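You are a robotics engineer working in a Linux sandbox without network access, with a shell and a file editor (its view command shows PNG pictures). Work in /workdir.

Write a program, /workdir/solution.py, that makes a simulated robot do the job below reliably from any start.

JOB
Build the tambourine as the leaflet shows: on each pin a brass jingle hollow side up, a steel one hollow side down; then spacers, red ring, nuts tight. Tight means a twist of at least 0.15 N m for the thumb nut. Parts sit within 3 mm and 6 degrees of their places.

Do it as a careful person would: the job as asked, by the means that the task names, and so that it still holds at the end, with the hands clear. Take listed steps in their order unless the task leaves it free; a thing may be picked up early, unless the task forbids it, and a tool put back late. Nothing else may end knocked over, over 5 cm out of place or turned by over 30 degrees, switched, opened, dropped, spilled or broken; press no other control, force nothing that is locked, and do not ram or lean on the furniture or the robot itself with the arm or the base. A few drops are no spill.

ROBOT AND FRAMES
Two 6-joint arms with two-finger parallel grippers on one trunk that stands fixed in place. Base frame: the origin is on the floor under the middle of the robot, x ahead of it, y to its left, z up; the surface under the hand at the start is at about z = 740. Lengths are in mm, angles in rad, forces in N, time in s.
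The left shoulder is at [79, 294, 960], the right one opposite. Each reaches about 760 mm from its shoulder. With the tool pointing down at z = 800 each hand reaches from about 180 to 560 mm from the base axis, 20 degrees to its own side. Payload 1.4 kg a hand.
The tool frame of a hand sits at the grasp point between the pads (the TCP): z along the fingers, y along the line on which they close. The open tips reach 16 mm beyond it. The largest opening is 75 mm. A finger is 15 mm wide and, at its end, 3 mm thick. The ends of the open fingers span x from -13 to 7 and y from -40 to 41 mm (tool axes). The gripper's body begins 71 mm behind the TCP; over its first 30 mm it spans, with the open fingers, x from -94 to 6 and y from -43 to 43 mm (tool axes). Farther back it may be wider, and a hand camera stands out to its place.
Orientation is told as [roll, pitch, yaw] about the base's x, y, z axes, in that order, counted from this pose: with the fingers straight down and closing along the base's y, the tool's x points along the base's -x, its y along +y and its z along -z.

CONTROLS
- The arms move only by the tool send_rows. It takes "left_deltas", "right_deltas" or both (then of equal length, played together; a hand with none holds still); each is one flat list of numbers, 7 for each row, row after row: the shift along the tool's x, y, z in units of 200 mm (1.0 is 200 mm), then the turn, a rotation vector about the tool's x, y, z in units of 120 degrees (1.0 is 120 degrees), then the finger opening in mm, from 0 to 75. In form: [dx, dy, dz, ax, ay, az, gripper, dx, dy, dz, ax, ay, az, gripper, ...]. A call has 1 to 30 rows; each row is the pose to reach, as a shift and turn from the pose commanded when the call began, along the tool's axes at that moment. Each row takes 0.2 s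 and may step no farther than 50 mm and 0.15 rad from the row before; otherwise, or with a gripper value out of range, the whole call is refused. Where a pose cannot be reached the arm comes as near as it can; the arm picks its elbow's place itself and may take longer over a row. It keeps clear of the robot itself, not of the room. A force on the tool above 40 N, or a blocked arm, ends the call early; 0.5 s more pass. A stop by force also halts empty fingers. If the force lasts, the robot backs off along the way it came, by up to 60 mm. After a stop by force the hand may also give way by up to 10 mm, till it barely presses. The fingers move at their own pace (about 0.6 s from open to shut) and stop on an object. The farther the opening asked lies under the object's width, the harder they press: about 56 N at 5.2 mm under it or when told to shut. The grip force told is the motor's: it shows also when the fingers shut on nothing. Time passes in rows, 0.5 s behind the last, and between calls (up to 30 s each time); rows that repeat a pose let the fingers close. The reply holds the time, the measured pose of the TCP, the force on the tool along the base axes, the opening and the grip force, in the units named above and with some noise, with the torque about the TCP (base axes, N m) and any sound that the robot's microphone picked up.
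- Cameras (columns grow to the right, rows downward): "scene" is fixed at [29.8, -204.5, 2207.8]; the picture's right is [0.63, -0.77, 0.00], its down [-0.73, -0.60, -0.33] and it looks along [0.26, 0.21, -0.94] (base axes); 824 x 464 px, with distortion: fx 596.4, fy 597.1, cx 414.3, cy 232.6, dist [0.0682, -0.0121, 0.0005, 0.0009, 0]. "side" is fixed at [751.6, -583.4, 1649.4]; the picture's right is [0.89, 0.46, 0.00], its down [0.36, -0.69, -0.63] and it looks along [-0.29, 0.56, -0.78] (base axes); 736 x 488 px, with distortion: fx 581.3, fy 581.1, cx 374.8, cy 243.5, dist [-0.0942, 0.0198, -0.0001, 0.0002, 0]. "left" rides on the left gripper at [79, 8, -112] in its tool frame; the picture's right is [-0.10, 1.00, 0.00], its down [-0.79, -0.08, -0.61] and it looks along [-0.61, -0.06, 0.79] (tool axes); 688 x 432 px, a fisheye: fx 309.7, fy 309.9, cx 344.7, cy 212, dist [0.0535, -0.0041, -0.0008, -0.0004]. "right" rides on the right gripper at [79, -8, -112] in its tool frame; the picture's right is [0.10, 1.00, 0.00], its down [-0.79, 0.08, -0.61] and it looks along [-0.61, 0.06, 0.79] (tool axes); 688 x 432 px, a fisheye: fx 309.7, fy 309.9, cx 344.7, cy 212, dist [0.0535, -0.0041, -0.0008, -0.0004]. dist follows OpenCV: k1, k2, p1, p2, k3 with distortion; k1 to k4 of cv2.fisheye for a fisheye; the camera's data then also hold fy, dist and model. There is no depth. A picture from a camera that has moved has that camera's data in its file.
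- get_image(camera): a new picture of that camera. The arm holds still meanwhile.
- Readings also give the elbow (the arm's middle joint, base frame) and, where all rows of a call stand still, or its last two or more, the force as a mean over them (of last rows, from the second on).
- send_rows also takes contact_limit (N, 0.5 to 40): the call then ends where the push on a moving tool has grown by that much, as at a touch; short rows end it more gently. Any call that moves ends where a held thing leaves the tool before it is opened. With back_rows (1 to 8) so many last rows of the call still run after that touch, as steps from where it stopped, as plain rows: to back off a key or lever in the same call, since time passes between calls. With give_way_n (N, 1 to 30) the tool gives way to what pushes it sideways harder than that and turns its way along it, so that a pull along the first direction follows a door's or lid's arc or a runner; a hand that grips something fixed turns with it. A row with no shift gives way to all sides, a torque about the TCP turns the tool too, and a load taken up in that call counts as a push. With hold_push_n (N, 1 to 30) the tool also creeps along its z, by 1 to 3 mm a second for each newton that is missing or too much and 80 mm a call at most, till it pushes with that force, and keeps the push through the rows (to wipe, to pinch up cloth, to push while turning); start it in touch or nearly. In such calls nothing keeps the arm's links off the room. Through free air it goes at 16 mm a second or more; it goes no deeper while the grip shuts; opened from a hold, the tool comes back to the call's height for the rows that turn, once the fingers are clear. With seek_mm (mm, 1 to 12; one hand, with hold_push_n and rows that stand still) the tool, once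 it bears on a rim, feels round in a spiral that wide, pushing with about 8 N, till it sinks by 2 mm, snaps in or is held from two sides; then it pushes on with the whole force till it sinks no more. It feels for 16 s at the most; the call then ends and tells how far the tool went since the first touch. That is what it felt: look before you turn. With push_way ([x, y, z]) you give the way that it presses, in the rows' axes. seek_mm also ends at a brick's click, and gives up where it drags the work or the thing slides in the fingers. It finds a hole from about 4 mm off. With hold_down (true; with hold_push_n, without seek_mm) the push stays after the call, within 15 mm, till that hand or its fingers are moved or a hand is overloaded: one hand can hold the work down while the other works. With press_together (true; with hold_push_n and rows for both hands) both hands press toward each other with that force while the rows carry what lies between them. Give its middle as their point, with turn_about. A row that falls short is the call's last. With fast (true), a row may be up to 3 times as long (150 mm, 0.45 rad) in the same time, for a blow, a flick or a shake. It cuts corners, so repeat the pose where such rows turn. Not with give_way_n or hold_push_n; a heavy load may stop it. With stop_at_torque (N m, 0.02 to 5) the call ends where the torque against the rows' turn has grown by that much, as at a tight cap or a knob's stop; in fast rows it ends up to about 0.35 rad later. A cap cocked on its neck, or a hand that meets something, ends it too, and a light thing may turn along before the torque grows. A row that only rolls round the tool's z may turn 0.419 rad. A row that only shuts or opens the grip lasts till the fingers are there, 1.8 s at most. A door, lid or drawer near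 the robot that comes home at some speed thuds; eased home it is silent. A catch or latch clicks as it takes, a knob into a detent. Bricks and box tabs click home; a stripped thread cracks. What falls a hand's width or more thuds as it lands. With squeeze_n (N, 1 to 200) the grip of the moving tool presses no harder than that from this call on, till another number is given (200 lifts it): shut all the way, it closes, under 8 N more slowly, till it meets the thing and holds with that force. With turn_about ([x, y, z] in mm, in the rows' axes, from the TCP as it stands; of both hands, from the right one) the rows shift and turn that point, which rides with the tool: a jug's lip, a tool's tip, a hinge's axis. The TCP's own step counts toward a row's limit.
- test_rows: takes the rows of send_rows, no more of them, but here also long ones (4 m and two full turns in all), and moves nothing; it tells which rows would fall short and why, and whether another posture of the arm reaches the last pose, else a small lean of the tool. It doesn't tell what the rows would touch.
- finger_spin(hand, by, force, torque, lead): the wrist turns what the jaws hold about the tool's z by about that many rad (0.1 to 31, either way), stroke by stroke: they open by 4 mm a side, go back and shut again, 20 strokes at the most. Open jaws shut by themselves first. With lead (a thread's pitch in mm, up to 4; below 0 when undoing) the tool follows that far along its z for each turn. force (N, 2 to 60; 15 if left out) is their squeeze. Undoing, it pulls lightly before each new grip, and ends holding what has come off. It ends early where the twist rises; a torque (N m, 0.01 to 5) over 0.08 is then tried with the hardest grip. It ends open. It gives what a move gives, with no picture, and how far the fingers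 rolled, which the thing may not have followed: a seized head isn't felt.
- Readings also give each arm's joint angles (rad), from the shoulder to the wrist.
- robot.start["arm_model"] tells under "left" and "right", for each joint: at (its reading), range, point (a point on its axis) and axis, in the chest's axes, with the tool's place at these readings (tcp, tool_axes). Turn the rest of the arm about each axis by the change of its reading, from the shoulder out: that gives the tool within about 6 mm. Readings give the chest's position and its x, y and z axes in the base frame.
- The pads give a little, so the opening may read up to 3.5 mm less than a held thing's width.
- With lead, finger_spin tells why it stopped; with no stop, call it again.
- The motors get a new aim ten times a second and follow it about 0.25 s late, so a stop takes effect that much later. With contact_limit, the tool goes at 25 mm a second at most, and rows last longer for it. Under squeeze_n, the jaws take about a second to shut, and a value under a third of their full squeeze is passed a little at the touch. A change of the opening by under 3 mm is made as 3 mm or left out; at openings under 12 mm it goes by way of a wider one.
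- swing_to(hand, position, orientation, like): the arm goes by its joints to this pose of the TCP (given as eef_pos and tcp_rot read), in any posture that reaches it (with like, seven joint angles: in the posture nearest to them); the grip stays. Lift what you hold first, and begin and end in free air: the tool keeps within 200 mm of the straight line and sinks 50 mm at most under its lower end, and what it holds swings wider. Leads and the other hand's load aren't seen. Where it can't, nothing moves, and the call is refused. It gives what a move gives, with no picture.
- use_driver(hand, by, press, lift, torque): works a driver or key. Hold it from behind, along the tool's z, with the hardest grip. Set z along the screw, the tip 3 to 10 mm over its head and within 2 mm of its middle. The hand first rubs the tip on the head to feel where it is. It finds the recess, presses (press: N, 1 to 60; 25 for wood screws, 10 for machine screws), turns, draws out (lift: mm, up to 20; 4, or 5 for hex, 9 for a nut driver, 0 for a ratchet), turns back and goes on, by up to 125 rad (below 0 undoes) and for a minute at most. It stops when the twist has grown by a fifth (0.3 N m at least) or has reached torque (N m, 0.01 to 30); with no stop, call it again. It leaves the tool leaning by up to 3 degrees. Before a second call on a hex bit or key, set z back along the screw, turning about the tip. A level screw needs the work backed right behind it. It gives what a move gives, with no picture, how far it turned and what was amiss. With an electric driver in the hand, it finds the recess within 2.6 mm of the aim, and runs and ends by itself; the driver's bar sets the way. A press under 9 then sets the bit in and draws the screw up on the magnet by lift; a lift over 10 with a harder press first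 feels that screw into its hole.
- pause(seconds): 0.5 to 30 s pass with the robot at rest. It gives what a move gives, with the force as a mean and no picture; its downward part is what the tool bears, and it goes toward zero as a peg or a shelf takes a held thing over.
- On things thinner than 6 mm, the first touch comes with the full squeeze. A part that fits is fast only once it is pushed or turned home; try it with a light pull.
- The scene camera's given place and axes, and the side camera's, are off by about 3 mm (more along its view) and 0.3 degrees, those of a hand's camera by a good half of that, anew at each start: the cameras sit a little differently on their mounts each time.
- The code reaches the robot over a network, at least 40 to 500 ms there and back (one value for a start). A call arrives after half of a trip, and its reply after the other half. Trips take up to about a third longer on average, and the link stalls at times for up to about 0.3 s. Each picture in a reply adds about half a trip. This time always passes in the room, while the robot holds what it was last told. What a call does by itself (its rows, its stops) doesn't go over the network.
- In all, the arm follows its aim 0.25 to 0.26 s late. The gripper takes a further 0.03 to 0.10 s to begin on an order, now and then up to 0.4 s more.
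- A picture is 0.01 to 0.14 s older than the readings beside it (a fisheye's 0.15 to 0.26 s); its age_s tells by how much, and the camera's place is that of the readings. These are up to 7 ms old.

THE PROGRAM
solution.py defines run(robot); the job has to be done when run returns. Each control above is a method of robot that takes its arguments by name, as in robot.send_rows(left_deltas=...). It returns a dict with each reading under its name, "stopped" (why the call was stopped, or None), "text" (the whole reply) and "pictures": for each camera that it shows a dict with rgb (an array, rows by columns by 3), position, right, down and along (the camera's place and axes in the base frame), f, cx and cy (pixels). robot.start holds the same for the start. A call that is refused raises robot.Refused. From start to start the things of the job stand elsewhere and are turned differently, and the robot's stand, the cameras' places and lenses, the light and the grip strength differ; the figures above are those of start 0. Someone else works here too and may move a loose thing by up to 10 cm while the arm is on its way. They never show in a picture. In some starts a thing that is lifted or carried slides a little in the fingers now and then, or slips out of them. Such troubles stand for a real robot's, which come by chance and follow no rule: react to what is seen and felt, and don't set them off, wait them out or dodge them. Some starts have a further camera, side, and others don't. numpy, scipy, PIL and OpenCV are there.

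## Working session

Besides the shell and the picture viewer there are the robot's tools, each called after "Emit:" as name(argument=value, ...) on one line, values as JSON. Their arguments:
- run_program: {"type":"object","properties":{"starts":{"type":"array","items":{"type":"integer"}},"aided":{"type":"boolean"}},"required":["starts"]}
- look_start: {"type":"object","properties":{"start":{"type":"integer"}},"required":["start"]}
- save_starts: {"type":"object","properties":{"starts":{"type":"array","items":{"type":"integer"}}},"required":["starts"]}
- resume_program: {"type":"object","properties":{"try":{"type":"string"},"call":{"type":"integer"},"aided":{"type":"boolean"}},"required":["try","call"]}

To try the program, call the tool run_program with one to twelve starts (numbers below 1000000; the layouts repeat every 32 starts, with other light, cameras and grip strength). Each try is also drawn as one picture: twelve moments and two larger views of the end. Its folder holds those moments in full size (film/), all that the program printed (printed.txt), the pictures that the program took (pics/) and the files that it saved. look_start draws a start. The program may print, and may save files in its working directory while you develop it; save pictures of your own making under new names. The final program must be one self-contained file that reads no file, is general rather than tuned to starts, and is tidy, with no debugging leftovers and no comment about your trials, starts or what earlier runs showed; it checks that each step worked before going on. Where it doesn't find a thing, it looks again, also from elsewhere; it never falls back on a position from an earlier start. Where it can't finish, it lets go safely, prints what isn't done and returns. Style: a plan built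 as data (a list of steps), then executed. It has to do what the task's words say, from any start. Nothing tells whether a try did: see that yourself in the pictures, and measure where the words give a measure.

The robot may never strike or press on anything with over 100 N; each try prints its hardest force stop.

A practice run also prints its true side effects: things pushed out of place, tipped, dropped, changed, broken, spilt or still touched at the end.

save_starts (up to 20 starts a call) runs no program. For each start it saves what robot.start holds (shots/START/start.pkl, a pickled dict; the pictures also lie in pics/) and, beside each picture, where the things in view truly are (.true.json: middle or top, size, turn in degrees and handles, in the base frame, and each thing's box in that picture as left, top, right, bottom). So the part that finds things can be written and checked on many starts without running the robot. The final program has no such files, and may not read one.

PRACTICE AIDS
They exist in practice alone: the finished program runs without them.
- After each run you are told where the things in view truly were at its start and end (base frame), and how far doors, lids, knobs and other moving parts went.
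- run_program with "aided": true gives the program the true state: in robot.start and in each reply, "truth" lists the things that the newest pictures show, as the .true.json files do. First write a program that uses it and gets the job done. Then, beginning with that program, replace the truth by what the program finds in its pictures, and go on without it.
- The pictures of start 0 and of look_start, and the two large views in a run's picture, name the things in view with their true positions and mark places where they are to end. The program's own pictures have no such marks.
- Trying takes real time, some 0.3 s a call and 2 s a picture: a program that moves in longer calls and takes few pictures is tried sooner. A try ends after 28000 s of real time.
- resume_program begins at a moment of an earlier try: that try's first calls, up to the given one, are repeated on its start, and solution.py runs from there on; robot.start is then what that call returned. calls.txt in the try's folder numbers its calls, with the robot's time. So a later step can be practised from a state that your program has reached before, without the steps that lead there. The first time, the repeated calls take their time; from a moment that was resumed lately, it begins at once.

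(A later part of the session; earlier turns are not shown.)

```bash
cd /workdir; cat src/10_geometry.py src/15_parts.py src/20_view.py src/30_fit.py
```

```text
import cv2
import numpy as np
from scipy.optimize import least_squares
from scipy.spatial.transform import Rotation

# ---------------------------------------------------------------------------------------- geometry

UP = np.array([0.0, 0.0, 1.0])
FINGERS_DOWN = np.diag([-1.0, 1.0, -1.0])
norm = np.linalg.norm


class Trouble(Exception):
    """A step did not come out as it should."""


def turn(vector):
    """Rotation matrix of a rotation vector."""
    return cv2.Rodrigues(np.asarray(vector, float))[0]


def turn_of(matrix):
    """Rotation vector of a rotation matrix."""
    return Rotation.from_matrix(matrix).as_rotvec()


def attitude(heading, lean):
    """Tool axes with the fingers leaning from straight down toward the heading."""
    return turn(heading * UP) @ turn([0, -lean, 0]) @ FINGERS_DOWN


def ray(angle):
    """Level unit vector(s) at the given angle(s)."""
    angle = np.asarray(angle, float)
    return np.stack([np.cos(angle), np.sin(angle), 0 * angle], -1)


def bearing(vector):
    return np.arctan2(vector[1], vector[0])


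def wrap(angle, period=2 * np.pi):
    return (angle + period / 2) % period - period / 2


def at_height(point, z):
    return np.array([point[0], point[1], z], float)


def gap(a, b):
    """Level distance between two points."""
    return float(np.hypot(a[0] - b[0], a[1] - b[1]))


class Chain:
    """Kinematics of one arm, from the robot's own model of it."""

    USED = [0, 1, 3, 4, 5, 6]
    WEIGHT = np.array([1, 1, 1, 200, 200, 200.0])

    def __init__(self, model, chest):
        self.rest, self.range, points, axes = (
            np.array(model[key], float)[self.USED] for key in ("at", "range", "point", "axis"))
        self.points = points + chest
        self.axes = axes / norm(axes, axis=1)[:, None]
        self.tcp = np.array(model["tcp"]) + chest
        self.tool = Rotation.from_matrix(np.array(model["tool_axes"]).T).as_matrix()

    def frames(self, q):
        """Tool position and axes, and each joint's point and axis."""
        R, t = np.eye(3), np.zeros(3)
        points, axes = np.empty((6, 3)), np.empty((6, 3))
        for i in range(6):
            points[i], axes[i] = R @ self.points[i] + t, R @ self.axes[i]
            R = R @ turn(self.axes[i] * (q[i] - self.rest[i]))
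            t = points[i] - R @ self.points[i]
        return R @ self.tcp + t, R @ self.tool, points, axes

    def pose(self, q):
        return self.frames(q)[:2]

    def jacobian(self, q, point=np.zeros(3)):
        """Position and axes at a point that rides with the tool, and their rates per joint."""
        p, R, points, axes = self.frames(q)
        p = p + R @ point
        return p, R, np.vstack([np.cross(axes, p - points).T, axes.T])

    def solve(self, p, R, q, margin=0.0):
        """Joint angles near q for the pose, and the miss that is left (mm)."""
        q, last = np.array(q, float), np.inf
        for count in range(40):
            here, axes, rates = self.jacobian(q)
            error = np.r_[p - here, turn_of(R @ axes.T)] * self.WEIGHT
            miss = norm(error)
            if miss < 0.01 or (count > 8 and last - miss < 0.002 * miss):
                break
            rates = rates * self.WEIGHT[:, None]
            step = np.linalg.solve(rates.T @ rates + 25 * np.eye(6), rates.T @ error)
            step *= min(1, 0.5 / np.abs(step).max())
            q, last = np.clip(q + step, self.range[:, 0] + margin, self.range[:, 1] - margin), miss
        return q, miss


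# ------------------------------------------------------------------------------- the parts (in mm)

TABLE = 740.0
RING_OUT, RING_IN, RING_HEIGHT, BOLT_CIRCLE = 98.0, 76.0, 10.0, 87.0
STUD_RADIUS, STUD_TOP = 3.0, 47.0
PIN_RADIUS, PIN_TOP = 1.5, 33.0
POST_STEP = 2 * np.pi / 9
STUDS, PINS = (0, 3, 6), (1, 2, 4, 5, 7, 8)
JINGLE_RADIUS, RIM_HEIGHT = 22.5, 1.8
SPACER_RADIUS, SPACER_HEIGHT = 8.0, 16.0
NUT_RADIUS, NUT_HEIGHT = 11.0, 14.0


# ---------------------------------------------------------------------------------------- pictures

def sample(image, pixels):
    """Interpolated image values at an array (rows, columns, 2) of pixel positions."""
    pixels = pixels.astype(np.float32)
    return cv2.remap(image, pixels[..., 0], pixels[..., 1], cv2.INTER_LINEAR)


class View:
    """A picture with its camera's lens and place."""

    def __init__(self, picture):
        self.image = picture["rgb"].astype(np.float32)
        self.focal = np.array([picture["f"], picture["fy"]])
        self.middle = np.array([picture["cx"], picture["cy"]])
        self.dist = np.array(picture["dist"])
        self.fisheye = picture["model"] == "fisheye"
        self.p = np.array(picture["position"], float)
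        self.R = Rotation.from_matrix(np.array([picture[k] for k in ("right", "down", "along")]).T).as_matrix()
        self.free = np.zeros(self.image.shape[:2], np.float32)
        self.free[3:-3, 3:-3] = 1
        if self.fisheye:
            rows, columns = np.indices(self.free.shape)
            self.free[np.hypot(columns - self.middle[0], rows - self.middle[1]) > 335] = 0
        smooth = np.log(cv2.GaussianBlur(self.image, (0, 0), 0.8) + 6)
        green = smooth[..., 1] - smooth[..., 0]
        greens = green[(green > 0.17) & (self.free > 0)]
        self.matness = green / (np.median(greens) if greens.size > 500 else 0.35)

    def pixels(self, points):
        """Where points of the base frame lie in the picture."""
        X, k = (points - self.p) @ self.R, self.dist
        if self.fisheye:
            r = np.hypot(X[..., 0], X[..., 1]) + 1e-9
            t = np.minimum(np.arctan2(r, X[..., 2]), 1.8)
            scale = t * np.polyval([*k[3::-1], 1], t * t) / r
            return X[..., :2] * scale[..., None] * self.focal + self.middle
        x, y = X[..., 0] / X[..., 2], X[..., 1] / X[..., 2]
        r2 = np.minimum(x * x + y * y, 1.5)
        scale = np.polyval([k[4], k[1], k[0], 1], r2)
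        return np.stack([x * scale + 2 * k[2] * x * y + k[3] * (r2 + 2 * x * x),
                         y * scale + 2 * k[3] * x * y + k[2] * (r2 + 2 * y * y)], -1) * self.focal + self.middle

    def cover(self, mask, corners, margin):
        """Blank out in the mask what a convex body with these corners hides."""
        pairs = (corners[:, None] + corners[None]) / 2
        hull = cv2.convexHull(np.round(self.pixels(pairs.reshape(-1, 3))).astype(np.int32))
        cv2.fillConvexPoly(mask, hull, 0)
        cv2.polylines(mask, [hull], True, 0, 2 * margin + 1)


def gripper_bodies(opening):
    """Corners (tool frame) of the convex parts of the gripper: two fingers and the rail."""
    half = opening / 2
    finger = np.array([[x, half + y, z] for x, y, z in (
        (7, 0, 17), (7, 3, 17), (-5, 0, 17), (-5, 3, 17), (8, 0, -62), (8, 25, -62), (8, 22, -48),
        (-72, 0, -62), (-72, 25, -62))], float)
    wide = max(half + 25, 45)
    rail = np.array([[x, y, z] for x in (-94, 8) for y in (-wide, wide) for z in (-65, -100)], float)
    return [finger, finger * [1, -1, 1], rail]


def plan_view(view, layer, centre, z, half, step):
    """A layer of the picture drawn onto the level plane z: values, their visibility, and the points."""
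    grid = np.arange(-half, half + 1e-6, step)
    points = np.stack(np.broadcast_arrays(centre[0] + grid[:, None], centre[1] + grid[None], z), -1)
    pixels = view.pixels(points)
    return sample(layer, pixels), sample(view.free, pixels), points


def radii(half, step):
    grid = np.arange(-half, half + 1e-6, step)
    return np.hypot(grid[:, None], grid[None])


# ------------------------------------------------------------------------ fitting outlines to edges

class Pose:
    """Place and axes of a part (origin on its axis, z along it), and how well a picture bears it out."""

    def __init__(self, t, R=np.eye(3), share=0.0, count=0, weight=None):
        self.t, self.R = np.array(t, float), R
        self.share, self.count, self.weight = share, count, weight

    def place(self, points):
        return points @ self.R.T + self.t

    def post(self, index, z):
        """Point at height z on one of the nine posts or holes of a ring."""
        return self.place(BOLT_CIRCLE * ray(index * POST_STEP) + z * UP)

    @property
    def yaw(self):
        return bearing(self.R[:, 0])


def wall_outline(eye, radius, low, high, facing=1, count=120, bevel=0.5):
    """Outline of a round wall seen from the eye: points, their tangents, outward directions, weights.

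    Where the wall itself is in view its foot bounds it. A wall that mirrors the mat shows no foot
    (low is None): there the top edge serves, for the rough fit alone.
    """
    out = ray(np.arange(count) * 2 * np.pi / count)
    points = radius * out + high * UP
    sight = eye - points
    slope = np.arctan2(-facing * (sight * out).sum(1), sight[:, 2])
    top = slope > 0
    corner = bevel * (facing * out * (1 - np.cos(slope))[:, None] + UP * (1 - np.sin(slope))[:, None])
    points = np.where(top[:, None], points - corner, points if low is None else radius * out + low * UP)
    return points, np.cross(UP, out), facing * out, np.where(top, 1.0, 0.0 if low is None else 0.3)


def join(*outlines):
    return tuple(np.concatenate(column) for column in zip(*outlines))


def ring_outline(eye, low=None):
    return join(wall_outline(eye, RING_OUT, low, RING_HEIGHT, 1, 240),
                wall_outline(eye, RING_IN, low, RING_HEIGHT, -1, 190))


def on_mat(inside, outside, inside_matness, outside_matness):
    return (outside_matness > 0.55) & (inside_matness < 0.7 * outside_matness)


def black_on_mat(inside, outside, inside_matness, outside_matness):
    return on_mat(inside, outside, inside_matness, outside_matness) & (inside_matness > -0.6)


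def red_part(inside, outside, inside_matness, outside_matness):
    return (inside_matness < -1.2) & (outside_matness > 0.4 * inside_matness)


def find_edges(view, points, along, outward, reach, test):
    """Search across the outline, reach pixels each way, for the edge that passes the colour test."""
    start = view.pixels(points)
    tangent = view.pixels(points + 0.5 * along) - start
    tangent /= norm(tangent, axis=1)[:, None] + 1e-9
    normal = tangent[:, ::-1] * [1, -1]
    normal *= np.sign((normal * (view.pixels(points + 0.5 * outward) - start)).sum(1))[:, None]
    offsets = np.arange(-reach - 3, reach + 3.01, 0.5)
    line = start[:, None] + normal[:, None] * offsets[:, None]
    colour = sum(sample(view.image, line + k * tangent[:, None]) for k in (-1, 0, 1)) / 3
    matness, free = sample(view.matness, line), sample(view.free, line) > 0.99
    x = np.arange(-5, 6) / 2
    slope = (x * np.exp(-x * x / 1.5)).astype(np.float32)
    strength = norm(cv2.filter2D(colour, -1, slope[None] / slope[slope > 0].sum()), axis=2)
    inside, outside = np.s_[:, 1:-11], np.s_[:, 11:-1]
    middle, before, after = strength[:, 6:-6], strength[:, 5:-7], strength[:, 7:-5]
    seen = free[inside] & free[outside]
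    good = seen & (middle >= before) & (middle >= after) & (middle > 8) & test(
        colour[inside], colour[outside], matness[inside], matness[outside])
    score = good * middle / (1 + (offsets[6:-6] / (reach + 1)) ** 2)
    best = np.arange(len(start)), score.argmax(1)
    shift = offsets[6:-6][best[1]] + 0.25 * (before[best] - after[best]) / np.minimum(
        before[best] - 2 * middle[best] + after[best], -1e-6)
    return start + normal * shift[:, None], normal, good[best], seen[:, seen.shape[1] // 2]


def adjust(view, points, pixels, normals, weights, pose, prior, spread, scale):
    """Move the pose so that its points lie on the measured edges, held to the prior by its spread."""
    R, t = pose.R, pose.t
    for _ in range(5):
        arms = points @ R.T
        here = view.pixels(arms + t)
        misses = ((here - pixels) * normals).sum(1)
        rates = np.stack([((view.pixels(arms + t + 0.1 * e) - here) * normals).sum(1) / 0.1
                          for e in np.eye(3)], 1)
        rates = np.hstack([np.cross(arms, rates), rates])
        w = weights / (1 + (misses / scale) ** 2) / (2 * scale) ** 2
        weight = rates.T @ (rates * w[:, None])
        away = np.r_[turn_of(R @ prior.R.T), t - prior.t]
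        step = -np.linalg.solve(weight + np.diag(spread ** -2.0), rates.T @ (w * misses) + away / spread ** 2)
        R, t = turn(step[:3]) @ R, t + step[3:]
    return Pose(t, R, weight=weight), misses


def fit(view, outline, test, prior, spread, reaches, start=None, extra=None):
    """Fit a part's outline to the picture with narrowing searches. spread: three in rad, three in mm."""
    pose, spread = start or prior, np.array(spread, float)
    for reach in reaches:
        points, along, outward, weights = outline((view.p - pose.t) @ pose.R)
        pixels, normals, found, seen = find_edges(
            view, pose.place(points), along @ pose.R.T, outward @ pose.R.T, reach, test)
        if found.sum() < 6:
            return Pose(prior.t, prior.R)
        marks = points[found], pixels[found], normals[found], np.maximum(weights[found], 0.3 * (reach > 5))
        if extra and reach < 3:
            marks = join(marks, *extra(view, pose))
        pose, misses = adjust(view, *marks, pose, prior, spread, max(0.35, reach / 5))
    close = np.abs(misses[:found.sum()]) < 1.0
    pose.count = int((close & (weights[found] > 0)).sum())
    pose.share = (weights[found] * close).sum() / max(weights[seen | found].sum(), 1)
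    return pose


def post_profile(view, pose, index, reach):
    """How well a post of the pin ring shows at sideways offsets (mm) from its expected place."""
    radius, heights = (STUD_RADIUS, np.linspace(37, 45, 9)) if index in STUDS else (
        PIN_RADIUS, np.linspace(14, 31, 18))
    axis = np.array([pose.post(index, z) for z in heights])
    side = np.cross(pose.R[:, 2], axis[0] - view.p)
    side /= norm(side)
    offsets = np.arange(-reach - 5, reach + 5.01, 0.125)
    line = view.pixels(axis[:, None] + side * offsets[:, None])
    rows = sample(view.free, line).min(1) > 0.99
    if rows.sum() < 7 or norm(line[0, 0] - line[-1, 0]) < 0.3 * np.ptp(heights):
        return None
    x = np.arange(-8, 9) / 8
    slope = (x * np.exp(-x * x / 0.18)).astype(np.float32)
    edges = np.sqrt(norm(cv2.filter2D(sample(view.image, line[rows]), -1, slope[None]), axis=2)).mean(0)
    n = round(8 * radius)
    score = np.roll(edges, n) + np.roll(edges, -n) - 0.7 * (np.roll(edges, n + 8) + np.roll(edges, -n - 8))
    return offsets[40:-40], score[40:-40], heights[rows].mean(), side


def post_marks(view, pose, posts=range(9), reach=1.5):
    """The posts' sideways places in the picture, as marks for the fit."""
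    marks = []
    for index in posts:
        profile = post_profile(view, pose, index, reach)
        if profile and 0 < profile[1].argmax() < len(profile[0]) - 1 and profile[1].max() > 4:
            offsets, score, z, side = profile
            point = pose.post(index, z) + side * offsets[score.argmax()]
            pixel = view.pixels(point)
            upward = view.pixels(point + pose.R[:, 2]) - pixel
            marks.append(([BOLT_CIRCLE * ray(index * POST_STEP) + z * UP], [pixel],
                          [upward[::-1] * [1, -1] / norm(upward)], [4.0]))
    return marks


def jingle_outline(eye):
    """The rim wall; a jingle's origin is the middle of that wall."""
    points, along, outward, weights = wall_outline(eye, JINGLE_RADIUS, -RIM_HEIGHT / 2, RIM_HEIGHT / 2, bevel=0)
    return points, along, outward, np.ones_like(weights)


def yellowness(colour):
    return np.log((colour[..., 1] + 6) / (colour[..., 2] + 6))


def brass_part(inside, outside, inside_matness, outside_matness):
    return (yellowness(inside) > 0.55) & (yellowness(inside) > yellowness(outside) + 0.15)


def steel_part(inside, outside, inside_matness, outside_matness):
    return (yellowness(inside) < 0.35) & (inside_matness > -0.5)
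```

```bash
cd /workdir; cat src/40_arm.py dev/xc.py dev/x2.py dev/lib.py; cat build.sh
```

```text
# -------------------------------------------------------------------------------------------- arms

class Arm:
    """One arm. Poses are true ones: the joints' readings are put right by what the camera has shown."""

    BAND = np.array([0.006, 0.017, 0.013, 0.011, 0.012, 0.011])

    def __init__(self, robot, side):
        start = robot.start
        self.robot, self.side = robot, side
        self.chain = Chain(start["arm_model"][side], np.array(start["chest position"]))
        self.shoulder = self.chain.points[0]
        self.zero = np.zeros(6)
        self.take(start)
        self.aim, self.goal, self.grip = self.q.copy(), self.q.copy(), 75.0
        self.adrift = True
        self.lag = {1: self.BAND.copy(), -1: -self.BAND}
        view, (p, R) = View(start["pictures"][side]), self.chain.pose(self.q)
        self.told_mount = self.mount = R.T @ (view.p - p), R.T @ view.R
        self.sightings = []

    def take(self, reply):
        """Note a reply's readings. The tool's place is read more finely than the joints, and refines them."""
        q = np.array(reply[self.side + "_joint angles"])[Chain.USED]
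        p, _, rates = self.chain.jacobian(q)
        rates = rates[:3]
        self.q = q + rates.T @ np.linalg.solve(rates @ rates.T + 1e3 * np.eye(3), reply[self.side + "_eef_pos"] - p)
        self.opening = reply[self.side + "_opening"]
        self.force = np.array(reply[self.side + "_force"])
        return reply

    def pose(self, q=None):
        return self.chain.pose((self.q if q is None else q) + self.zero)

    def joints_for(self, p, R, near=None):
        """Readings at which the tool truly has this pose, or None if it is out of reach."""
        q, miss = self.chain.solve(p, R, (self.q if near is None else near) + self.zero)
        q = q - self.zero
        inside = (q > self.chain.range[:, 0] + 0.04).all() and (q < self.chain.range[:, 1] - 0.04).all()
        return q if miss < 0.5 and inside else None

    def play(self, aims, grip=None, **options):
        """Send joint aims as rows. Steps too long for one row are split."""
        self.grip = self.grip if grip is None else float(np.clip(grip, 0, 75))
        low, high = self.chain.range.T
        rows, last = [], self.aim
        for aim in np.clip(aims, low + 0.003, high - 0.003):
            (p0, R0), (p1, R1) = self.chain.pose(last), self.chain.pose(aim)
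            parts = int(max(norm(p1 - p0) / 45, norm(turn_of(R0.T @ R1)) / 0.14)) + 1
            rows += [last + (aim - last) * k / parts for k in range(1, parts + 1)]
            last = aim
        for first in range(0, len(rows), 30):
            p0, R0 = self.chain.pose(self.aim)
            deltas = []
            for aim in rows[first:first + 30]:
                p, R = self.chain.pose(aim)
                deltas += [*(R0.T @ (p - p0) / 200), *(turn_of(R0.T @ R) / np.radians(120)), self.grip]
            reply = self.take(self.robot.send_rows(**{self.side + "_deltas": [float(d) for d in deltas]}, **options))
            self.aim = aim
            if reply["stopped"] or "out of reach" in reply["text"] or {"hold_push_n"} & set(options):
                self.aim, self.goal, self.adrift = self.q.copy(), self.q.copy(), True
                break
        return reply

    def anchor(self):
        """In free air, make the commanded pose known again after a call that left it unknown."""
        if self.adrift:
            p, R = self.chain.pose(self.aim)
            self.take(self.robot.swing_to(
                hand=self.side, position=p.tolist(), like=np.insert(self.aim, 2, 0).tolist(),
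                orientation=Rotation.from_matrix(R @ FINGERS_DOWN).as_euler("xyz").tolist()))
            self.adrift = False

    def follow(self, path, grip=None, settle=4, **options):
        """Run along joint waypoints, leading each joint by its friction."""
        path = np.array([self.q, *path])
        steps = np.diff(path, axis=0)
        way, aims = np.zeros(6), []
        for index, step in enumerate(steps):
            ahead = path[min(index + 3, len(steps))] - path[index]
            way = np.where((np.abs(ahead) > 0.002) & (ahead * step > 0), np.sign(step), way)
            aims.append(path[index + 1] + np.where(way > 0, self.lag[1], np.where(way < 0, self.lag[-1], self.bias)))
        self.goal = path[-1]
        rest = [self.goal + self.bias] if settle else []
        reply = self.play(aims + [aims[-1]] * settle + rest, grip, **options)
        return reply, way

    @property
    def bias(self):
        return (self.lag[1] + self.lag[-1]) / 2

    def line(self, p, R, step, start=None):
        """Joint waypoints along the straight line to a pose."""
        q = self.q if start is None else start
        p0, R0 = self.pose(q)
        swing = turn_of(R0.T @ R)
        count = int(max(norm(p - p0) / step, norm(swing) / 0.12)) + 1
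        path = []
        for k in range(1, count + 1):
            q = self.joints_for(p0 + (p - p0) * k / count, R0 @ turn(swing * k / count), q)
            if q is None:
                raise Trouble(f"the {self.side} hand cannot reach {np.round(p)}")
            path.append(q)
        return path

    def move(self, p, R, step=35.0, grip=None, settle=4, free=True, **options):
        """Go straight to a pose. From moves in free air the joints' friction is learnt."""
        start = self.q
        reply, way = self.follow(self.line(p, R, step), grip, settle, **options)
        if free and settle and not self.adrift:
            for joint in np.nonzero(np.abs(self.goal - start) > 0.02)[0]:
                if way[joint]:
                    self.lag[way[joint]][joint] += 0.3 * np.clip(self.goal[joint] - self.q[joint], -0.01, 0.01)
        return reply

    def set_grip(self, opening, rows=5, **options):
        return self.play([self.aim] * rows, opening, **options)

    def look(self):
        """A picture from the hand, with the camera's true place and the gripper blanked out."""
        reply = self.robot.get_image(camera=self.side)
        view = View(reply["pictures"][self.side])
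        view.truth = reply.get("truth")
        view.q = self.q
        view.tool = p, R = self.pose()
        view.p, view.R = p + R @ self.mount[0], R @ self.mount[1]
        for body in gripper_bodies(self.opening):
            view.cover(view.free, body @ R.T + p, 5)
        return view

    def calibrate(self, landmarks):
        """Fit the joints' zeros and the camera's mount to the sightings of flat-lying rings.

        landmarks maps a name to (Pose, spread of its place in mm); the refined poses are returned.
        """
        names = list(landmarks)
        slack = np.diag([0.002, 0.002, 0.004, 0.8, 0.8, 0.5]) ** 2
        whiten = [np.linalg.cholesky(np.linalg.inv(np.linalg.inv(pose.weight + 1e-4 * np.eye(6)) + slack)).T
                  for _, _, _, _, pose in self.sightings]
        spread = np.r_[[0.03] * 6, [1.2] * 3, [0.003] * 3, *([landmarks[n][1]] * 2 + [0.1] for n in names)]

        def unpack(x):
            v = x * spread
            mount = self.told_mount[0] + v[6:9], turn(v[9:12]) @ self.told_mount[1]
            places = {n: Pose(landmarks[n][0].t + [*m[:2], 0], turn(m[2] * UP) @ landmarks[n][0].R)
                      for n, m in zip(names, v[12:].reshape(-1, 3))}
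            return v[:6], mount, places

        def misses(x):
            zero, mount, places = unpack(x)
            out = [x]
            for (name, q, eye, axes, pose), white in zip(self.sightings, whiten):
                p, R = self.chain.pose(q + zero)
                into = axes @ (R @ mount[1]).T
                t = eye + into @ (places[name].t - p - R @ mount[0])
                out.append(white @ np.r_[turn_of(into @ places[name].R @ pose.R.T), t - pose.t])
            return np.concatenate(out)

        solution = least_squares(misses, np.zeros(len(spread)), loss="soft_l1", f_scale=2, max_nfev=15)
        self.zero, self.mount, places = unpack(solution.x)
        self.residual = solution.fun
        return places

import pickle
LOG=open('log.txt','w')
def say(*a): print(*a,file=LOG,flush=True)
np.set_printoptions(precision=2,suppress=True,linewidth=200)
def rough_ring(v,near,reach):
    m,fr,P=plan_view(v,np.clip(1-np.abs(v.matness)/0.6,0,1)*2-.4,near,748,120+reach,2.)
    g=radii(120,2.); K=((g>76)&(g<98))*1.; K-=((g>55)&(g<120)&(K==0))*.3
    S=cv2.filter2D(m*fr,-1,K)[60:-60,60:-60]; return P[60:-60,60:-60][np.unravel_index(S.argmax(),S.shape)]
def see_ring(v,ring,rough):
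    if rough:
        pr=Pose(at_height(rough_ring(v,ring.t,60),740),ring.R); sp=[.06,.06,.06,20,20,20]
        f=fit(v,ring_outline,black_on_mat,pr,sp,(22,14,8,4,3))
        f=fit(v,ring_outline,black_on_mat,pr,sp,(2,2),start=f,extra=lambda v,p:post_marks(v,p,reach=5))
        return fit(v,ring_outline,black_on_mat,pr,sp,(2,),start=f,extra=post_marks)
    return fit(v,ring_outline,black_on_mat,ring,[.006,.006,.01,5,5,3],(10,6,3,2,2),extra=post_marks)
def calib(A,ring):
    h=bearing(ring.t-A.shoulder); d=gap(ring.t,A.shoulder)
    for k,(r,z,dh,yaw,lean) in enumerate(((0,860,0,0,.3),(-40,830,0,0,.6),(-90,815,0,0,.7),(-70,830,.15,-.6,.2),(-70,830,-.15,.6,.2),(-130,900,0,0,.1),(-20,830,0,.9,.4),(-20,830,0,-.9,.4),(-60,815,0,0,0))):
        p=at_height(A.shoulder+ray(h+dh)*min(d+r,470+lean*200),z); R=attitude(h+dh+yaw,lean)
        try: A.move(p,R)
        except Trouble as e: say(e); continue
        v=A.look(); f=see_ring(v,ring,k<3)
        say('cal',k,round(f.share,2),f.count,f.t-ring.t,turn_of(f.R@ring.R.T)*57.3,'goal err',(A.q-A.goal)*1000,A.pose()[0]-p)
        if f.share>.65 and f.count>50:
            A.sightings.append(('pin',v.q,v.p,v.R,f)); r2=A.calibrate({'pin':(ring,1.0)})['pin']; ring=Pose(ring.t,r2.R)
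    say('zero',A.zero*1000,A.mount[0]-A.told_mount[0],'rms',np.sqrt((A.residual[15:].reshape(-1,6)**2).mean(0)),r2.t-ring.t,A.lag[1]*1000,A.lag[-1]*1000)
    return r2
def nudge(A,point,target,tol=.3,n=5):
    for k in range(n):
        p,R,Jm=A.chain.jacobian(A.q+A.zero,point); e=(target-p)[:2]
        if norm(e)<tol: break
        d=np.zeros(6); d[3:5]=np.linalg.solve(Jm[:2,3:5],e); d[np.abs(d)<.0008]=0
        lead=np.where(d>0,A.lag[1],np.where(d<0,A.lag[-1],A.bias)); q0=A.q
        A.play([A.q+d+lead]*5+[A.q+d+A.bias]); say('      nudge',d[3:5]*1000,(A.q-q0)*1000)
def cyl(c,r,z0,z1): return np.vstack([at_height(c,z)+r*ray(np.arange(10)*np.pi/5) for z in (z0,z1)])
def see_held(v,held,test,first):
    p,R=v.tool; pr=Pose(p+R@held.t,R@held.R)
    f=fit(v,jingle_outline,test,pr,[.05,.05,.01,2,2,2],(6,4,3,2,2) if first else (4,2,2))
    return f,Pose(R.T@(f.t-p),R.T@f.R)
def run(robot):
    T=robot.start['truth']; L=Arm(robot,'left'); A=Arm(robot,'right')
    L.anchor(); A.anchor(); L.move(np.array([250,450,950.]),attitude(0,0))
    T=robot.get_image(camera='scene')['truth']+T
    t=[x for x in T if x['name']=='pin ring'][0]; ring=Pose(at_height(t['centre'],740),turn(UP*np.radians(t['yaw']+90)))
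    ring=calib(A,ring); G=np.array([0,0,10.]); placed=[]
    pins=sorted(PINS,key=lambda i:gap(ring.post(i,0),A.shoulder))
    for kind,zr,dh,test in (('brass',762.1,-4.1,brass_part),('steel',758.9,2.6,steel_part)):
      js=sorted({tuple(x['centre']) for x in T if x['name']==kind+' jingle'},key=lambda c:gap(c,A.shoulder))
      for n,(j,pin) in enumerate(zip(js,pins)):
        j=at_height(j,zr); lean=next(l for l in np.arange(0,.9,.05) if max(gap(j,A.shoulder),gap(ring.post(pin,0),A.shoulder))<465+250*l)
        R=attitude(bearing(j-A.shoulder),lean); say('==',kind,n,j,'lean',round(lean,2))
        A.move(at_height(A.pose()[0],830),A.pose()[1],settle=0); A.anchor()
        A.move(at_height(j,830)-R@G,R,grip=62,settle=0); A.move(j+22*UP-R@G,R); v=A.look()
        f=fit(v,jingle_outline,test if kind=='brass' else (lambda a,b,c,d:steel_part(a,b,c,d)&(yellowness(b)>yellowness(a)+.12)),Pose(j),[.015,.015,.01,5,5,3],(14,8,5,3,2,2)); say('board fit',round(f.share,2),f.t-j,turn_of(f.R)*57.3)
        A.move(f.t-R@G,R,step=8); say('at grasp',A.pose()[0]+A.pose()[1]@G-f.t)
        nudge(A,G,f.t,1,2); p,Rr=A.pose(); held=Pose(Rr.T@(f.t-p)*[1,0,1],Rr.T)
        r=A.set_grip(0,squeeze_n=40); say('closed',A.opening,r['right_grip_force'],held.t)
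        A.move(A.pose()[0]+14*UP,A.pose()[1],step=7,settle=0,free=False); A.move(at_height(A.pose()[0],830),A.pose()[1],settle=0)
        tip=ring.post(pin,PIN_TOP); R=attitude(bearing(tip-A.shoulder),lean); H=held.t+held.R@[0,0,dh]
        A.move(at_height(tip,825)-R@H,R,settle=0); A.move(tip+12*UP-R@H,R,step=20)
        first=True
        for att,off in enumerate((0,1.3,-1.3,2.6,-2.6)):
            for it in range(6):
                v=A.look(); hf,held=see_held(v,held,test,first); first=False; H=held.t+held.R@[0,0,dh]
                v.cover(v.free,cyl(hf.t,23,hf.t[2]-3,hf.t[2]+3),2)
                for c in placed: v.cover(v.free,cyl(c,23.5,750,760),3)
                f=see_ring(v,ring,False); tip=f.post(pin,PIN_TOP); hole=hf.place(dh*UP)
                C=np.linalg.inv(f.weight+np.diag(np.array([.006,.006,.01,5,5,3])**-2.)); a=tip-f.t; Jt=np.hstack([np.cross(np.eye(3),a).T,np.eye(3)])
                out=ray(bearing(tip-A.shoulder)); B=np.array([out,np.cross(UP,out),UP]); _,_,Jm=A.chain.jacobian(A.q+A.zero,H); slant=Jm[:3,1]/-Jm[2,1]
                g=hole[2]-tip[2]; want=tip+off*out-slant*g
                say('   hover',B@(want-hole),'gap',round(g,1),'ring',round(f.share,2),f.count,f.t-ring.t,'sd',np.sqrt(np.diag(B@Jt@C@Jt.T@B.T)),'held',round(hf.share,2),held.t)
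                if not 1.5<g<8: p,Rr=A.pose(); A.move(p+tip+off*out-slant*4.5-hole,Rr,step=6)
                elif norm(want-hole)<.45: break
                else:
                    d=np.linalg.solve(np.c_[Jm[:3,3:5],slant],want-hole); nudge(A,H,hole+Jm[:3,3:5]@d[:2])
            q0=A.q.copy(); d=np.zeros(6); d[1]=(g+6)/-Jm[2,1]; lead=A.bias.copy(); lead[1]=A.lag[1][1]
            A.play([q0+lead+d*k/5 for k in range(1,6)]+[q0+lead+d]*3); p,Rr=A.pose(); say('  descent',B@(p+Rr@H-tip),(A.q-q0)*1000,A.force)
            v=A.look(); h2,_=see_held(v,held,test,False); say('   seen',B@(h2.place(dh*UP)-tip),turn_of(h2.R)*57.3)
            if (p+Rr@H-tip)[2]<-2.5: break
            A.move(p+7*UP,Rr,step=7,free=False)
        say('RESULT',kind,n,'lean',round(lean,2),'attempt',att)
        A.play([A.q+A.bias]*5,56); placed.append(tip); A.move(A.pose()[0]+25*UP,A.pose()[1],step=10); A.look()
import glob,pickle,sys,json
_g=globals()
for f in sorted(glob.glob('/workdir/src/*.py')): exec(compile(open(f).read(),f,'exec'),_g)
np.set_printoptions(precision=2,suppress=True,linewidth=200)
def loadpic(path):
    d=json.load(open(path.replace('.png','.json'))); d['rgb']=cv2.imread(path)[...,::-1].copy(); return d
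def nominal_mount(side):
    y=1 if side=='left' else -1
    al=np.array([-0.6095,-0.0592*y,0.7906]); ri=np.array([-0.0975*y,0.9952,0]); al/=norm(al); ri-=al*(ri@al); ri/=norm(ri)
    return np.array([79.3,8.*y,-112]),np.array([ri,np.cross(al,ri),al]).T
def gam(im): return (255*(np.clip(im,0,255)/255.)**0.7).astype(np.uint8)
def overlay(v,outline,test,f,sc=2,box=None,reach=2):
    pts,al,ou,w=outline((v.p-f.t)@f.R); px,n,found,seen=find_edges(v,f.place(pts),al@f.R.T,ou@f.R.T,reach,test); u=v.pixels(f.place(pts))
    im=cv2.resize(gam(v.image[...,::-1]),None,fx=sc,fy=sc,interpolation=cv2.INTER_CUBIC); im=np.ascontiguousarray(im)
    for a,b,nn,g,s,ww in zip(u,px,n,found,seen,w):
        if not (g or s): continue
        q=tuple(np.round((a+.5)*sc-.5).astype(int).tolist()); m=(b-a)@nn
        cv2.circle(im,q,1,((0,255,255) if ww>.5 else (255,255,0)) if g else (0,0,255),-1)
        if g: cv2.line(im,q,tuple(np.round((a+.5)*sc-.5+nn*m*15).astype(int).tolist()),(255,0,255),1)
    return im
def rough_ring(v,near,reach):
    m,fr,P=plan_view(v,np.clip(1-np.abs(v.matness)/0.6,0,1)*2-.4,near,748,120+reach,2.)
    g=radii(120,2.); K=((g>76)&(g<98))*1.; K-=((g>55)&(g<120)&(K==0))*.3
    S=cv2.filter2D(m*fr,-1,K)[60:-60,60:-60]; return P[60:-60,60:-60][np.unravel_index(S.argmax(),S.shape)]
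def dot(im,v,P,sc,col=(0,0,255),r=2):
    for u in np.atleast_2d(v.pixels(np.array(P))): cv2.circle(im,tuple(np.round((u+.5)*sc-.5).astype(int).tolist()),r,col,-1)
def handview(path,op):
    side='left' if 'left' in path else 'right'; v=View(loadpic(path)); mp,mR=nominal_mount(side); R=v.R@mR.T; p=v.p-R@mp; v.tool=p,R
    for b in gripper_bodies(op): v.cover(v.free,b@R.T+p,5)
    return v
#!/bin/sh
cd /workdir; cat src/*.py "$@" > solution.py; python -m py_compile solution.py
```

View /workdir/start0/pics/000_side.png

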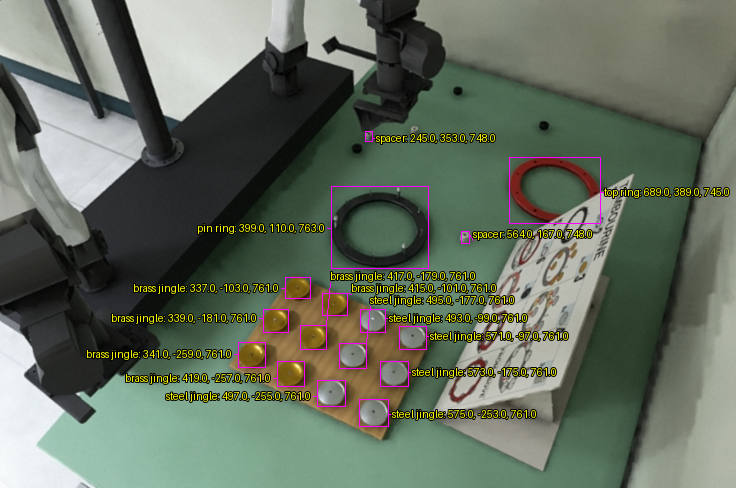

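```bash
cd /workdir; cat runs/011_start0/log.txt | cut -c1-210 | head -150; ls runs/011_start0 runs/011_start0/pics | head -30
```

```text
cal 0 0.93 149 [ 2.65 -9.84  3.04] [-0.87  0.49 -0.99] goal err [  1.41 -10.69   4.24  -1.23   1.23   2.72] [-0.28  0.7   4.29]
cal 1 0.82 180 [-0.64  2.55 -2.05] [-0.85 -0.56  3.79] goal err [ 2.19  8.94  1.72  4.55 -2.5  -1.29] [-2.89 -1.25 -5.2 ]
cal 2 0.88 177 [ 0.13  0.72 -2.2 ] [-0.38  0.01  1.9 ] goal err [ 1.87 -6.01  0.72 12.06  2.03  3.34] [-1.74 -1.12  0.85]
cal 3 0.91 150 [-0.5  2.4  1.2] [-0.5  -0.05  0.05] goal err [ 0.34 -7.4   8.75 -3.61 -0.32 -1.96] [-0.6  -0.7   1.11]
cal 4 0.9 142 [-0.86  2.08 -0.78] [-0.13  0.52  0.66] goal err [  0.12 -11.96  15.23  -6.49   1.58   0.54] [-1.05 -1.22  1.53]
cal 5 0.91 127 [ 1.14  1.27 -1.61] [-0.16 -0.13  0.68] goal err [ 2.6  -2.55  8.97  1.45  0.75 -2.53] [-2.33 -1.56 -1.06]
cal 6 0.8 154 [2.67 2.94 0.99] [0.5  0.13 0.58] goal err [  1.73 -16.91  29.84 -14.8    3.34   5.74] [-2.42 -2.    0.34]
cal 7 0.85 164 [1.18 3.03 0.47] [-0.29 -0.05  0.2 ] goal err [-1.59 -7.84  7.69 -6.45 -2.08  1.66] [0.57 0.06 1.87]
cal 8 0.7 90 [ 0.75  1.97 -0.05] [ 0.39 -0.06  0.48] goal err [  1.44 -13.26  12.84  -9.25  -1.17   1.51] [-0.15  1.29  2.89]
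zero [ 12.48   4.74  10.16 -39.86  17.47  64.61] [-0.81  0.52 -1.74] rms [3.31 1.13 2.58 0.79 0.83 1.07] [1.53 2.06 0.  ] [ 6.2  25.33 13.48 10.48 12.31 11.97] [ -5.69 -19.6  -20.   -15.98 -12.47 -13.26]
== brass 0 [ 341.  -259.   762.1] lean 0.0
board fit 0.93 [ 3.33  1.51 -1.81] [ 0.01  0.48 -0.  ]
at grasp [-0.88 -0.67 -2.96]
      nudge [-3.86 -3.03] [ 1.24  0.34 -1.4  -9.95 -0.67  1.23]
      nudge [8.21 0.  ] [ 0.29 -0.46  1.61  9.87  0.68 -1.69]
closed 44.8 36.1 [-1.    0.    7.04]
   hover [ 2.57 -2.1   0.  ] gap 9.6 ring 0.59 38 [-0.77 -1.7   0.52] sd [1.53 1.24 2.02] held 1.0 [-0.97 -0.68  7.22]
   hover [ 0.42 -1.01  0.  ] gap 2.2 ring 0.65 40 [-0.22 -1.79  2.3 ] sd [1.3  1.13 1.81] held 0.91 [-0.73 -1.    7.06]
      nudge [-1.54  5.71] [ 1.03  0.72 -2.37 -9.3   7.12 -0.66]
      nudge [10.18  1.06] [ 0.32  4.09 -6.42 18.13  3.11  0.34]
      nudge [-2.96 -1.16] [ -0.58  -3.59   7.22 -14.44  -2.76  -0.6 ]
      nudge [5.14 0.  ] [ 0.2   1.56 -2.64  3.06  0.14  0.2 ]
      nudge [4.21 0.  ] [ 0.75 -0.65  1.05  0.59  0.06  0.75]
   hover [-0.54  0.09  0.  ] gap 3.2 ring 0.64 41 [-1.78 -0.97  0.87] sd [1.36 1.2  1.8 ] held 0.99 [-1.04 -0.51  7.24]
      nudge [2.01 0.  ] [-0.29  2.62 -4.71  3.75 -0.13 -1.42]
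      nudge [ 2.2  -1.46] [ 0.43 -0.61  0.38  0.23 -0.01  0.43]
      nudge [1.95 0.  ] [ 0.47  2.79 -4.2   7.38  0.41  0.48]
      nudge [-2.25  0.  ] [ 0.22 -0.39  0.36 -1.96 -0.14  0.22]
   hover [0.39 0.12 0.  ] gap 3.1 ring 0.68 43 [-2.28 -0.51  0.93] sd [1.48 1.2  1.9 ] held 0.86 [-0.95 -0.76  7.29]
  descent [-0.34 -0.56 -1.73] [-0.67 10.71  0.5  -3.41  0.25 -1.99] [-0.9 -0.3  0.7]
   seen [-0.27  0.13 -1.71] [-1.15 -0.6  39.27]
   hover [ 4.09 -0.11  0.  ] gap 3.4 ring 0.66 39 [-1.93 -0.33  0.97] sd [1.36 1.18 1.8 ] held 0.93 [-0.99 -0.63  7.27]
      nudge [-15.13   0.  ] [ -1.1    4.4   -7.36 -18.3   -0.75  -0.25]
      nudge [ 9.06 -1.39] [-0.87  0.67 -1.15 11.61 -1.21 -0.85]
      nudge [-1.61 -2.61] [-0.74  0.04  0.36 -2.24 -2.12 -0.74]
      nudge [ 0.   -2.55] [-0.44  0.44 -1.2   1.08 -5.02  1.55]
      nudge [0.   1.73] [ 0.95 -2.44  4.7  -4.37  1.88 -1.05]
   hover [ 0.03 -1.37  0.  ] gap 2.9 ring 0.67 42 [-1.48 -0.58  0.83] sd [1.44 1.19 1.87] held 1.0 [-1.02 -0.62  7.29]
      nudge [0.  7.7] [-1.05  2.84 -5.26  1.45  5.   -1.58]
      nudge [2.88 0.  ] [-0.65  0.77 -1.1   2.34  0.15 -0.65]
      nudge [ 1.34 -2.35] [-0.47 -0.67  1.7  -1.05 -0.03  1.53]
      nudge [ 0.   -3.16] [-0.39  1.07 -1.61  0.89 -4.98 -0.4 ]
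      nudge [1.09 0.  ] [-0.08 -0.35 -0.15  2.49  0.14 -0.07]
   hover [ 0.33 -1.38  0.  ] gap 2.9 ring 0.61 38 [-1.12 -0.87  0.96] sd [1.35 1.19 1.75] held 0.99 [-0.99 -0.57  7.23]
      nudge [-1.19  7.76] [-0.83  1.68 -2.63 -2.55  7.96 -1.95]
      nudge [ 3.38 -2.79] [-0.32  1.41 -2.32  3.04 -1.85 -0.32]
      nudge [ 2.16 -1.85] [ 1.35 -0.03  0.04  1.96  0.11  1.36]
      nudge [0.   1.83] [-0.04 -0.87  0.85 -0.12  1.99 -0.04]
   hover [ 0.07 -0.36  0.  ] gap 3.4 ring 0.66 42 [-1.98 -0.76  0.59] sd [1.35 1.2  1.81] held 0.99 [-0.96 -0.53  7.17]
  descent [ 0.11  0.1  -3.91] [-0.46 20.1  -6.2   2.94 -0.19 -2.01] [-0.2 -1.7  0.8]
   seen [ 0.1   0.75 -3.97] [-2.07 -0.42 39.31]
RESULT brass 0 lean 0.0 attempt 1
== brass 1 [ 339.  -181.   762.1] lean 0.15
board fit 0.92 [ 2.63  1.63 -1.66] [-0.25  0.31 -0.  ]
at grasp [3.83 0.68 2.41]
      nudge [14.9  -4.97] [-2.73  1.16 -2.42 17.68 -6.03 -0.86]
closed 43.2 32.9 [ 0.49  0.   12.54]
   hover [ 4.84 -1.88  0.  ] gap 12.6 ring 0.74 105 [-0.09 -0.19 -0.69] sd [0.34 0.32 0.33] held 0.96 [-0.71 -0.45 13.37]
   hover [-1.25 -1.51  0.  ] gap 8.6 ring 0.76 107 [ 0.1  -0.23 -0.8 ] sd [0.68 0.51 0.34] held 0.97 [-1.02 -0.41 14.  ]
   hover [-0.63 -1.35  0.  ] gap 0.7 ring 0.82 116 [ 0.38 -0.31 -0.5 ] sd [0.38 0.27 0.27] held 0.9 [-1.41 -0.48 14.44]
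   hover [-0.45 -0.78  0.  ] gap 4.5 ring 0.77 110 [-0.67 -1.23 -1.48] sd [0.39 0.34 0.32] held 0.9 [-1.37 -0.43 14.46]
      nudge [1.71 4.23] [ 0.4   1.76  3.72  0.69  4.44 -0.66]
      nudge [-4.61  0.  ] [-0.52  2.33 -2.49  0.16 -0.06 -0.51]
      nudge [-3.48  0.  ] [ 0.42 -0.59  1.37 -3.78 -0.19  0.44]
   hover [-0.05  0.19  0.  ] gap 1.0 ring 0.75 106 [-0.58  0.06 -0.52] sd [0.31 0.29 0.3 ] held 0.95 [-1.76 -0.52 14.99]
   hover [1.39 0.01 0.  ] gap 1.8 ring 0.76 107 [-0.39  0.19 -0.6 ] sd [0.37 0.3  0.3 ] held 0.92 [-1.78 -0.48 15.07]
      nudge [-5.26  0.  ] [-0.8   2.05 -0.1  -4.37 -0.74 -0.1 ]
      nudge [-2.23 -1.44] [ 0.27 -1.27  2.99 -6.7  -0.36  0.32]
      nudge [1.84 0.  ] [-0.57  1.99  1.27  1.73  0.32 -0.61]
      nudge [-2.81 -2.27] [-1.03 -3.41  5.86 -8.07 -4.71 -1.96]
  descent [ 0.61  0.2  -2.31] [ 0.72  3.62  0.76 -2.4   0.25  0.69] [-0.3 -1.4  1.8]
   seen [ 0.9   0.77 -2.79] [ 1.1  -2.02 19.68]
   hover [ 1.05 -0.34  0.  ] gap 0.9 ring 0.79 112 [-0.92  0.87 -0.56] sd [0.39 0.28 0.28] held 0.96 [-1.95 -0.51 15.34]
   hover [-1.13 -1.3   0.  ] gap 9.4 ring 0.76 107 [-1.36  0.3  -0.81] sd [0.4  0.39 0.34] held 0.93 [-1.49 -0.32 14.8 ]
   hover [-1.49 -0.4   0.  ] gap -0.3 ring 0.77 110 [-0.51  0.32 -0.39] sd [0.37 0.29 0.28] held 0.92 [-1.84 -0.46 15.16]
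   hover [-0.96 -0.39  0.  ] gap 3.4 ring 0.8 114 [-0.52  0.34 -0.69] sd [0.33 0.31 0.31] held 0.92 [-1.68 -0.45 14.96]
      nudge [3.63 2.09] [-0.02  4.22 -8.11 15.17  3.76 -1.97]
      nudge [-5.03 -2.17] [-0.92  0.27 -1.06 -0.97 -3.03  1.08]
      nudge [-3.03 -1.38] [-0.03 -1.88  4.11 -8.18 -0.51  0.03]
      nudge [ 1.69 -0.93] [-0.01 -0.57  0.82  1.74  0.17 -0.03]
   hover [-0.27 -0.24  0.  ] gap 3.0 ring 0.79 113 [-0.51  0.15 -0.26] sd [0.62 0.39 0.28] held 0.86 [-2.14 -0.6  15.57]
  descent [ 1.46 -0.15 -3.36] [-0.83 15.   -3.27 -2.02 -0.43 -1.54] [-2.2 -1.5  1.1]
   seen [ 1.15  0.21 -3.28] [ 0.64 -1.71 20.1 ]
RESULT brass 1 lean 0.15 attempt 1
== brass 2 [ 337.  -103.   762.1] lean 0.15
board fit 0.86 [ 2.67  0.94 -0.86] [ 0.14  0.61 -0.  ]
at grasp [3.23 2.18 2.22]
      nudge [15.32  0.  ] [ 0.75 -0.85 -0.64 17.61 -1.07 -1.39]
closed 43.2 36.0 [ 0.26 -0.   12.69]
   hover [ 5.07 -1.39  0.  ] gap 11.2 ring 0.78 86 [0.1  1.16 1.13] sd [0.22 0.14 0.4 ] held 0.82 [-0.78 -0.69 12.97]
   hover [ 0.66 -1.22  0.  ] gap 5.6 ring 0.83 92 [-0.64  1.52  1.32] sd [0.21 0.13 0.43] held 0.76 [-0.89 -0.7  13.06]
      nudge [-2.5   6.68] [ 0.71  2.48 -5.38 -1.37  4.67 -0.71]
      nudge [3.43 3.78] [ 0.51 -2.52  4.85 -3.56  3.86 -0.47]
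      nudge [3.09 1.2 ] [-0.85  3.56 -6.38  4.6   2.87 -1.85]
      nudge [ 3.45 -4.43] [-0.11 -0.22 -0.1  14.49 -1.71  2.75]
      nudge [-10.78  -2.35] [-0.4  -1.23  2.81 -8.55 -0.63 -1.33]
   hover [1.18 0.52 0.  ] gap 5.8 ring 0.78 87 [-1.05  2.48  1.27] sd [0.22 0.13 0.38] held 0.78 [-1.12 -0.73 13.37]
      nudge [-4.5  -2.82] [-0.53  5.17 -9.18  5.72 -1.72 -2.3 ]
      nudge [-3.1  -3.09] [-0.85 -0.76  1.67 -4.83 -1.24  0.18]
      nudge [ 0.   -4.13] [-0.77  0.93 -1.77  2.09 -4.03 -0.78]
      nudge [ 0.   -2.39] [-0.75  0.62 -0.8   0.38 -2.96  0.25]
   hover [ 0.44 -1.14  0.  ] gap 6.2 ring 0.82 91 [-0.56  2.08  1.2 ] sd [0.2  0.13 0.39] held 0.78 [-0.98 -0.67 13.17]
      nudge [-1.67  6.23] [-0.35  1.41 -2.36  0.95  3.17 -2.18]
      nudge [-0.85  1.59] [ 1.12  2.06 -3.26 -1.08  4.01  1.13]
      nudge [2.6 0.9] [ 0.27 -0.38  0.75 -0.56  3.03  0.27]
      nudge [ 2.55 -1.33] [-0.48 -0.04  0.46 -0.29 -2.06 -0.48]
      nudge [2.33 0.  ] [-0.9  -1.06  2.45 -1.38 -0.12 -0.9 ]
   hover [-0.34  0.46  0.  ] gap 5.4 ring 0.8 88 [-1.13  2.4   1.38] sd [0.21 0.13 0.4 ] held 0.82 [-1.04 -0.74 13.28]
      nudge [ 1.31 -2.54] [-1.23  2.75  1.18  2.12 -1.87 -1.58]
      nudge [-4.1  -4.41] [-1.04  0.44  1.87 -4.24 -1.13 -0.03]
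      nudge [-2.36 -6.13] [ 0.25 -1.75  4.37 -7.47 -2.28  0.29]
      nudge [ 1.21 -3.09] [ 0.94  3.14 -5.59  4.5  -1.01 -1.07]
   hover [-1.   -0.46  0.  ] gap 3.2 ring 0.79 89 [-1.49  2.34  1.2 ] sd [0.21 0.13 0.39] held 0.79 [-1.12 -0.68 13.36]
      nudge [3.83 2.47] [-0.63  4.61 -2.45  5.78  4.03 -0.4 ]
      nudge [-2.31 -3.36] [-0.2   0.33 -0.73 -1.53 -1.15 -0.18]
      nudge [ 0.   -2.79] [-0.76 -1.99  5.   -3.79 -3.16 -0.75]
      nudge [-0.85 -1.88] [-0.06 -2.05  3.06 -2.88 -2.13 -0.04]
  descent [-0.96  0.26 -4.12] [ 0.74 10.88  2.01 -1.94  0.8   0.64] [-0.1 -1.6  0.9]
   seen [-0.67  0.96 -4.37] [-0.94  0.63 24.02]
RESULT brass 2 lean 0.15 attempt 0
== brass 3 [ 419.  -257.   762.1] lean 0.4
board fit 0.94 [ 3.42  3.39 -3.03] [-0.36  0.18  0.  ]
at grasp [ 3.76 -0.7   0.88]
      nudge [14.71 -6.61] [  0.12  -0.71   0.15  13.22 -10.5    1.68]
closed 45.2 33.3 [ 0.54 -0.   10.16]
   hover [ 9.02 -0.34  0.  ] gap 11.4 ring 0.95 88 [0.51 2.5  1.4 ] sd [0.97 0.27 0.55] held 0.96 [ 0.85 -0.53 10.43]
   hover [-0.28 -0.48  0.  ] gap 9.6 ring 0.95 89 [0.11 2.69 1.43] sd [1.06 0.18 0.65] held 0.97 [ 0.94 -0.56 10.27]
   hover [ 0.87 -0.65  0.  ] gap 1.8 ring 0.95 83 [0.13 3.41 1.68] sd [0.94 0.26 0.58] held 0.99 [ 0.8  -0.48 10.5 ]
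      nudge [-3.73  3.6 ] [ -0.44   6.4  -11.11   4.88   5.5   -0.91]
      nudge [ 0.   -3.51] [ 0.28 -1.07  2.6  -2.16 -5.68 -1.59]
      nudge [0.   2.62] [ 0.29 -1.62  2.96 -2.4   1.04  0.3 ]
      nudge [0.   2.56] [ 0.26  0.09 -0.58  0.48  0.09  0.24]
      nudge [0.   3.33] [0. 0. 0. 0. 0. 0.]
   hover [-0.67 -0.35  0.  ] gap 2.1 ring 0.97 84 [-0.72  3.29  1.5 ] sd [1.38 0.29 0.64] held 0.99 [ 0.87 -0.51 10.4 ]
      nudge [2.87 1.95] [-1.58  3.63 -4.56  4.41  2.53 -1.49]
      nudge [ 1.28 -5.85] [-1.32 -0.36  1.26 -1.77 -1.81  0.66]
      nudge [ 1.81 -7.94] [ 0.19 -0.08  1.05 -1.46 -7.98  0.19]
      nudge [2.06 0.  ] [ 0.13  0.54 -1.06  0.63 -1.68 -1.74]
      nudge [2.32 2.31] [-0.12 -0.53  0.89  0.38  4.02 -0.13]
   hover [-0.19 -0.64  0.  ] gap 1.4 ring 0.95 82 [-0.61  3.2   1.48] sd [1.47 0.32 0.65] held 0.99 [ 0.78 -0.47 10.57]
   hover [ 0.59 -0.56  0.  ] gap 2.9 ring 0.97 84 [-0.66  3.54  1.62] sd [0.97 0.26 0.58] held 0.96 [ 0.68 -0.47 10.71]
      nudge [-2.53  3.11] [-1.09  5.21 -8.92  5.06  5.26 -1.96]
      nudge [ 0.   -6.02] [ 0.79 -0.22 -0.85  1.38 -4.7   0.73]
      nudge [-0.96  1.33] [-1.43  0.85 -1.44 -0.61  2.77 -0.37]
      nudge [ 0.   -5.99] [ 0.27  1.32 -1.84  0.85 -5.26 -0.68]
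  descent [ 0.41 -0.4  -0.19] [-0.57  5.22  0.15 -0.39  0.49  0.28] [-2.4 -3.1  2. ]
   seen [0.08 0.22 0.17] [-0.18  0.47 52.58]
   hover [ 3.73 -0.97  0.  ] gap 7.5 ring 0.96 87 [-0.06  3.52  1.61] sd [1.22 0.32 0.59] held 0.96 [ 0.76 -0.51 10.59]
      nudge [-15.88   5.43] [ -1.31   3.67  -4.92 -24.53   5.02  -1.  ]
      nudge [11.82 -3.91] [-0.43  1.71 -3.04  7.64 -4.76 -0.57]
runs/011_start0:
calls.txt
film
film.png
log.txt
pics
printed.txt
solution.py

runs/011_start0/pics:
000_left.json
000_left.png
000_right.json
000_right.png
000_scene.json
000_scene.png
000_side.json
000_side.png
004_scene.json
004_scene.png
007_right.json
007_right.png
009_right.json
009_right.png
011_right.json
011_right.png
014_right.json
014_right.png
016_right.json
016_right.png
```

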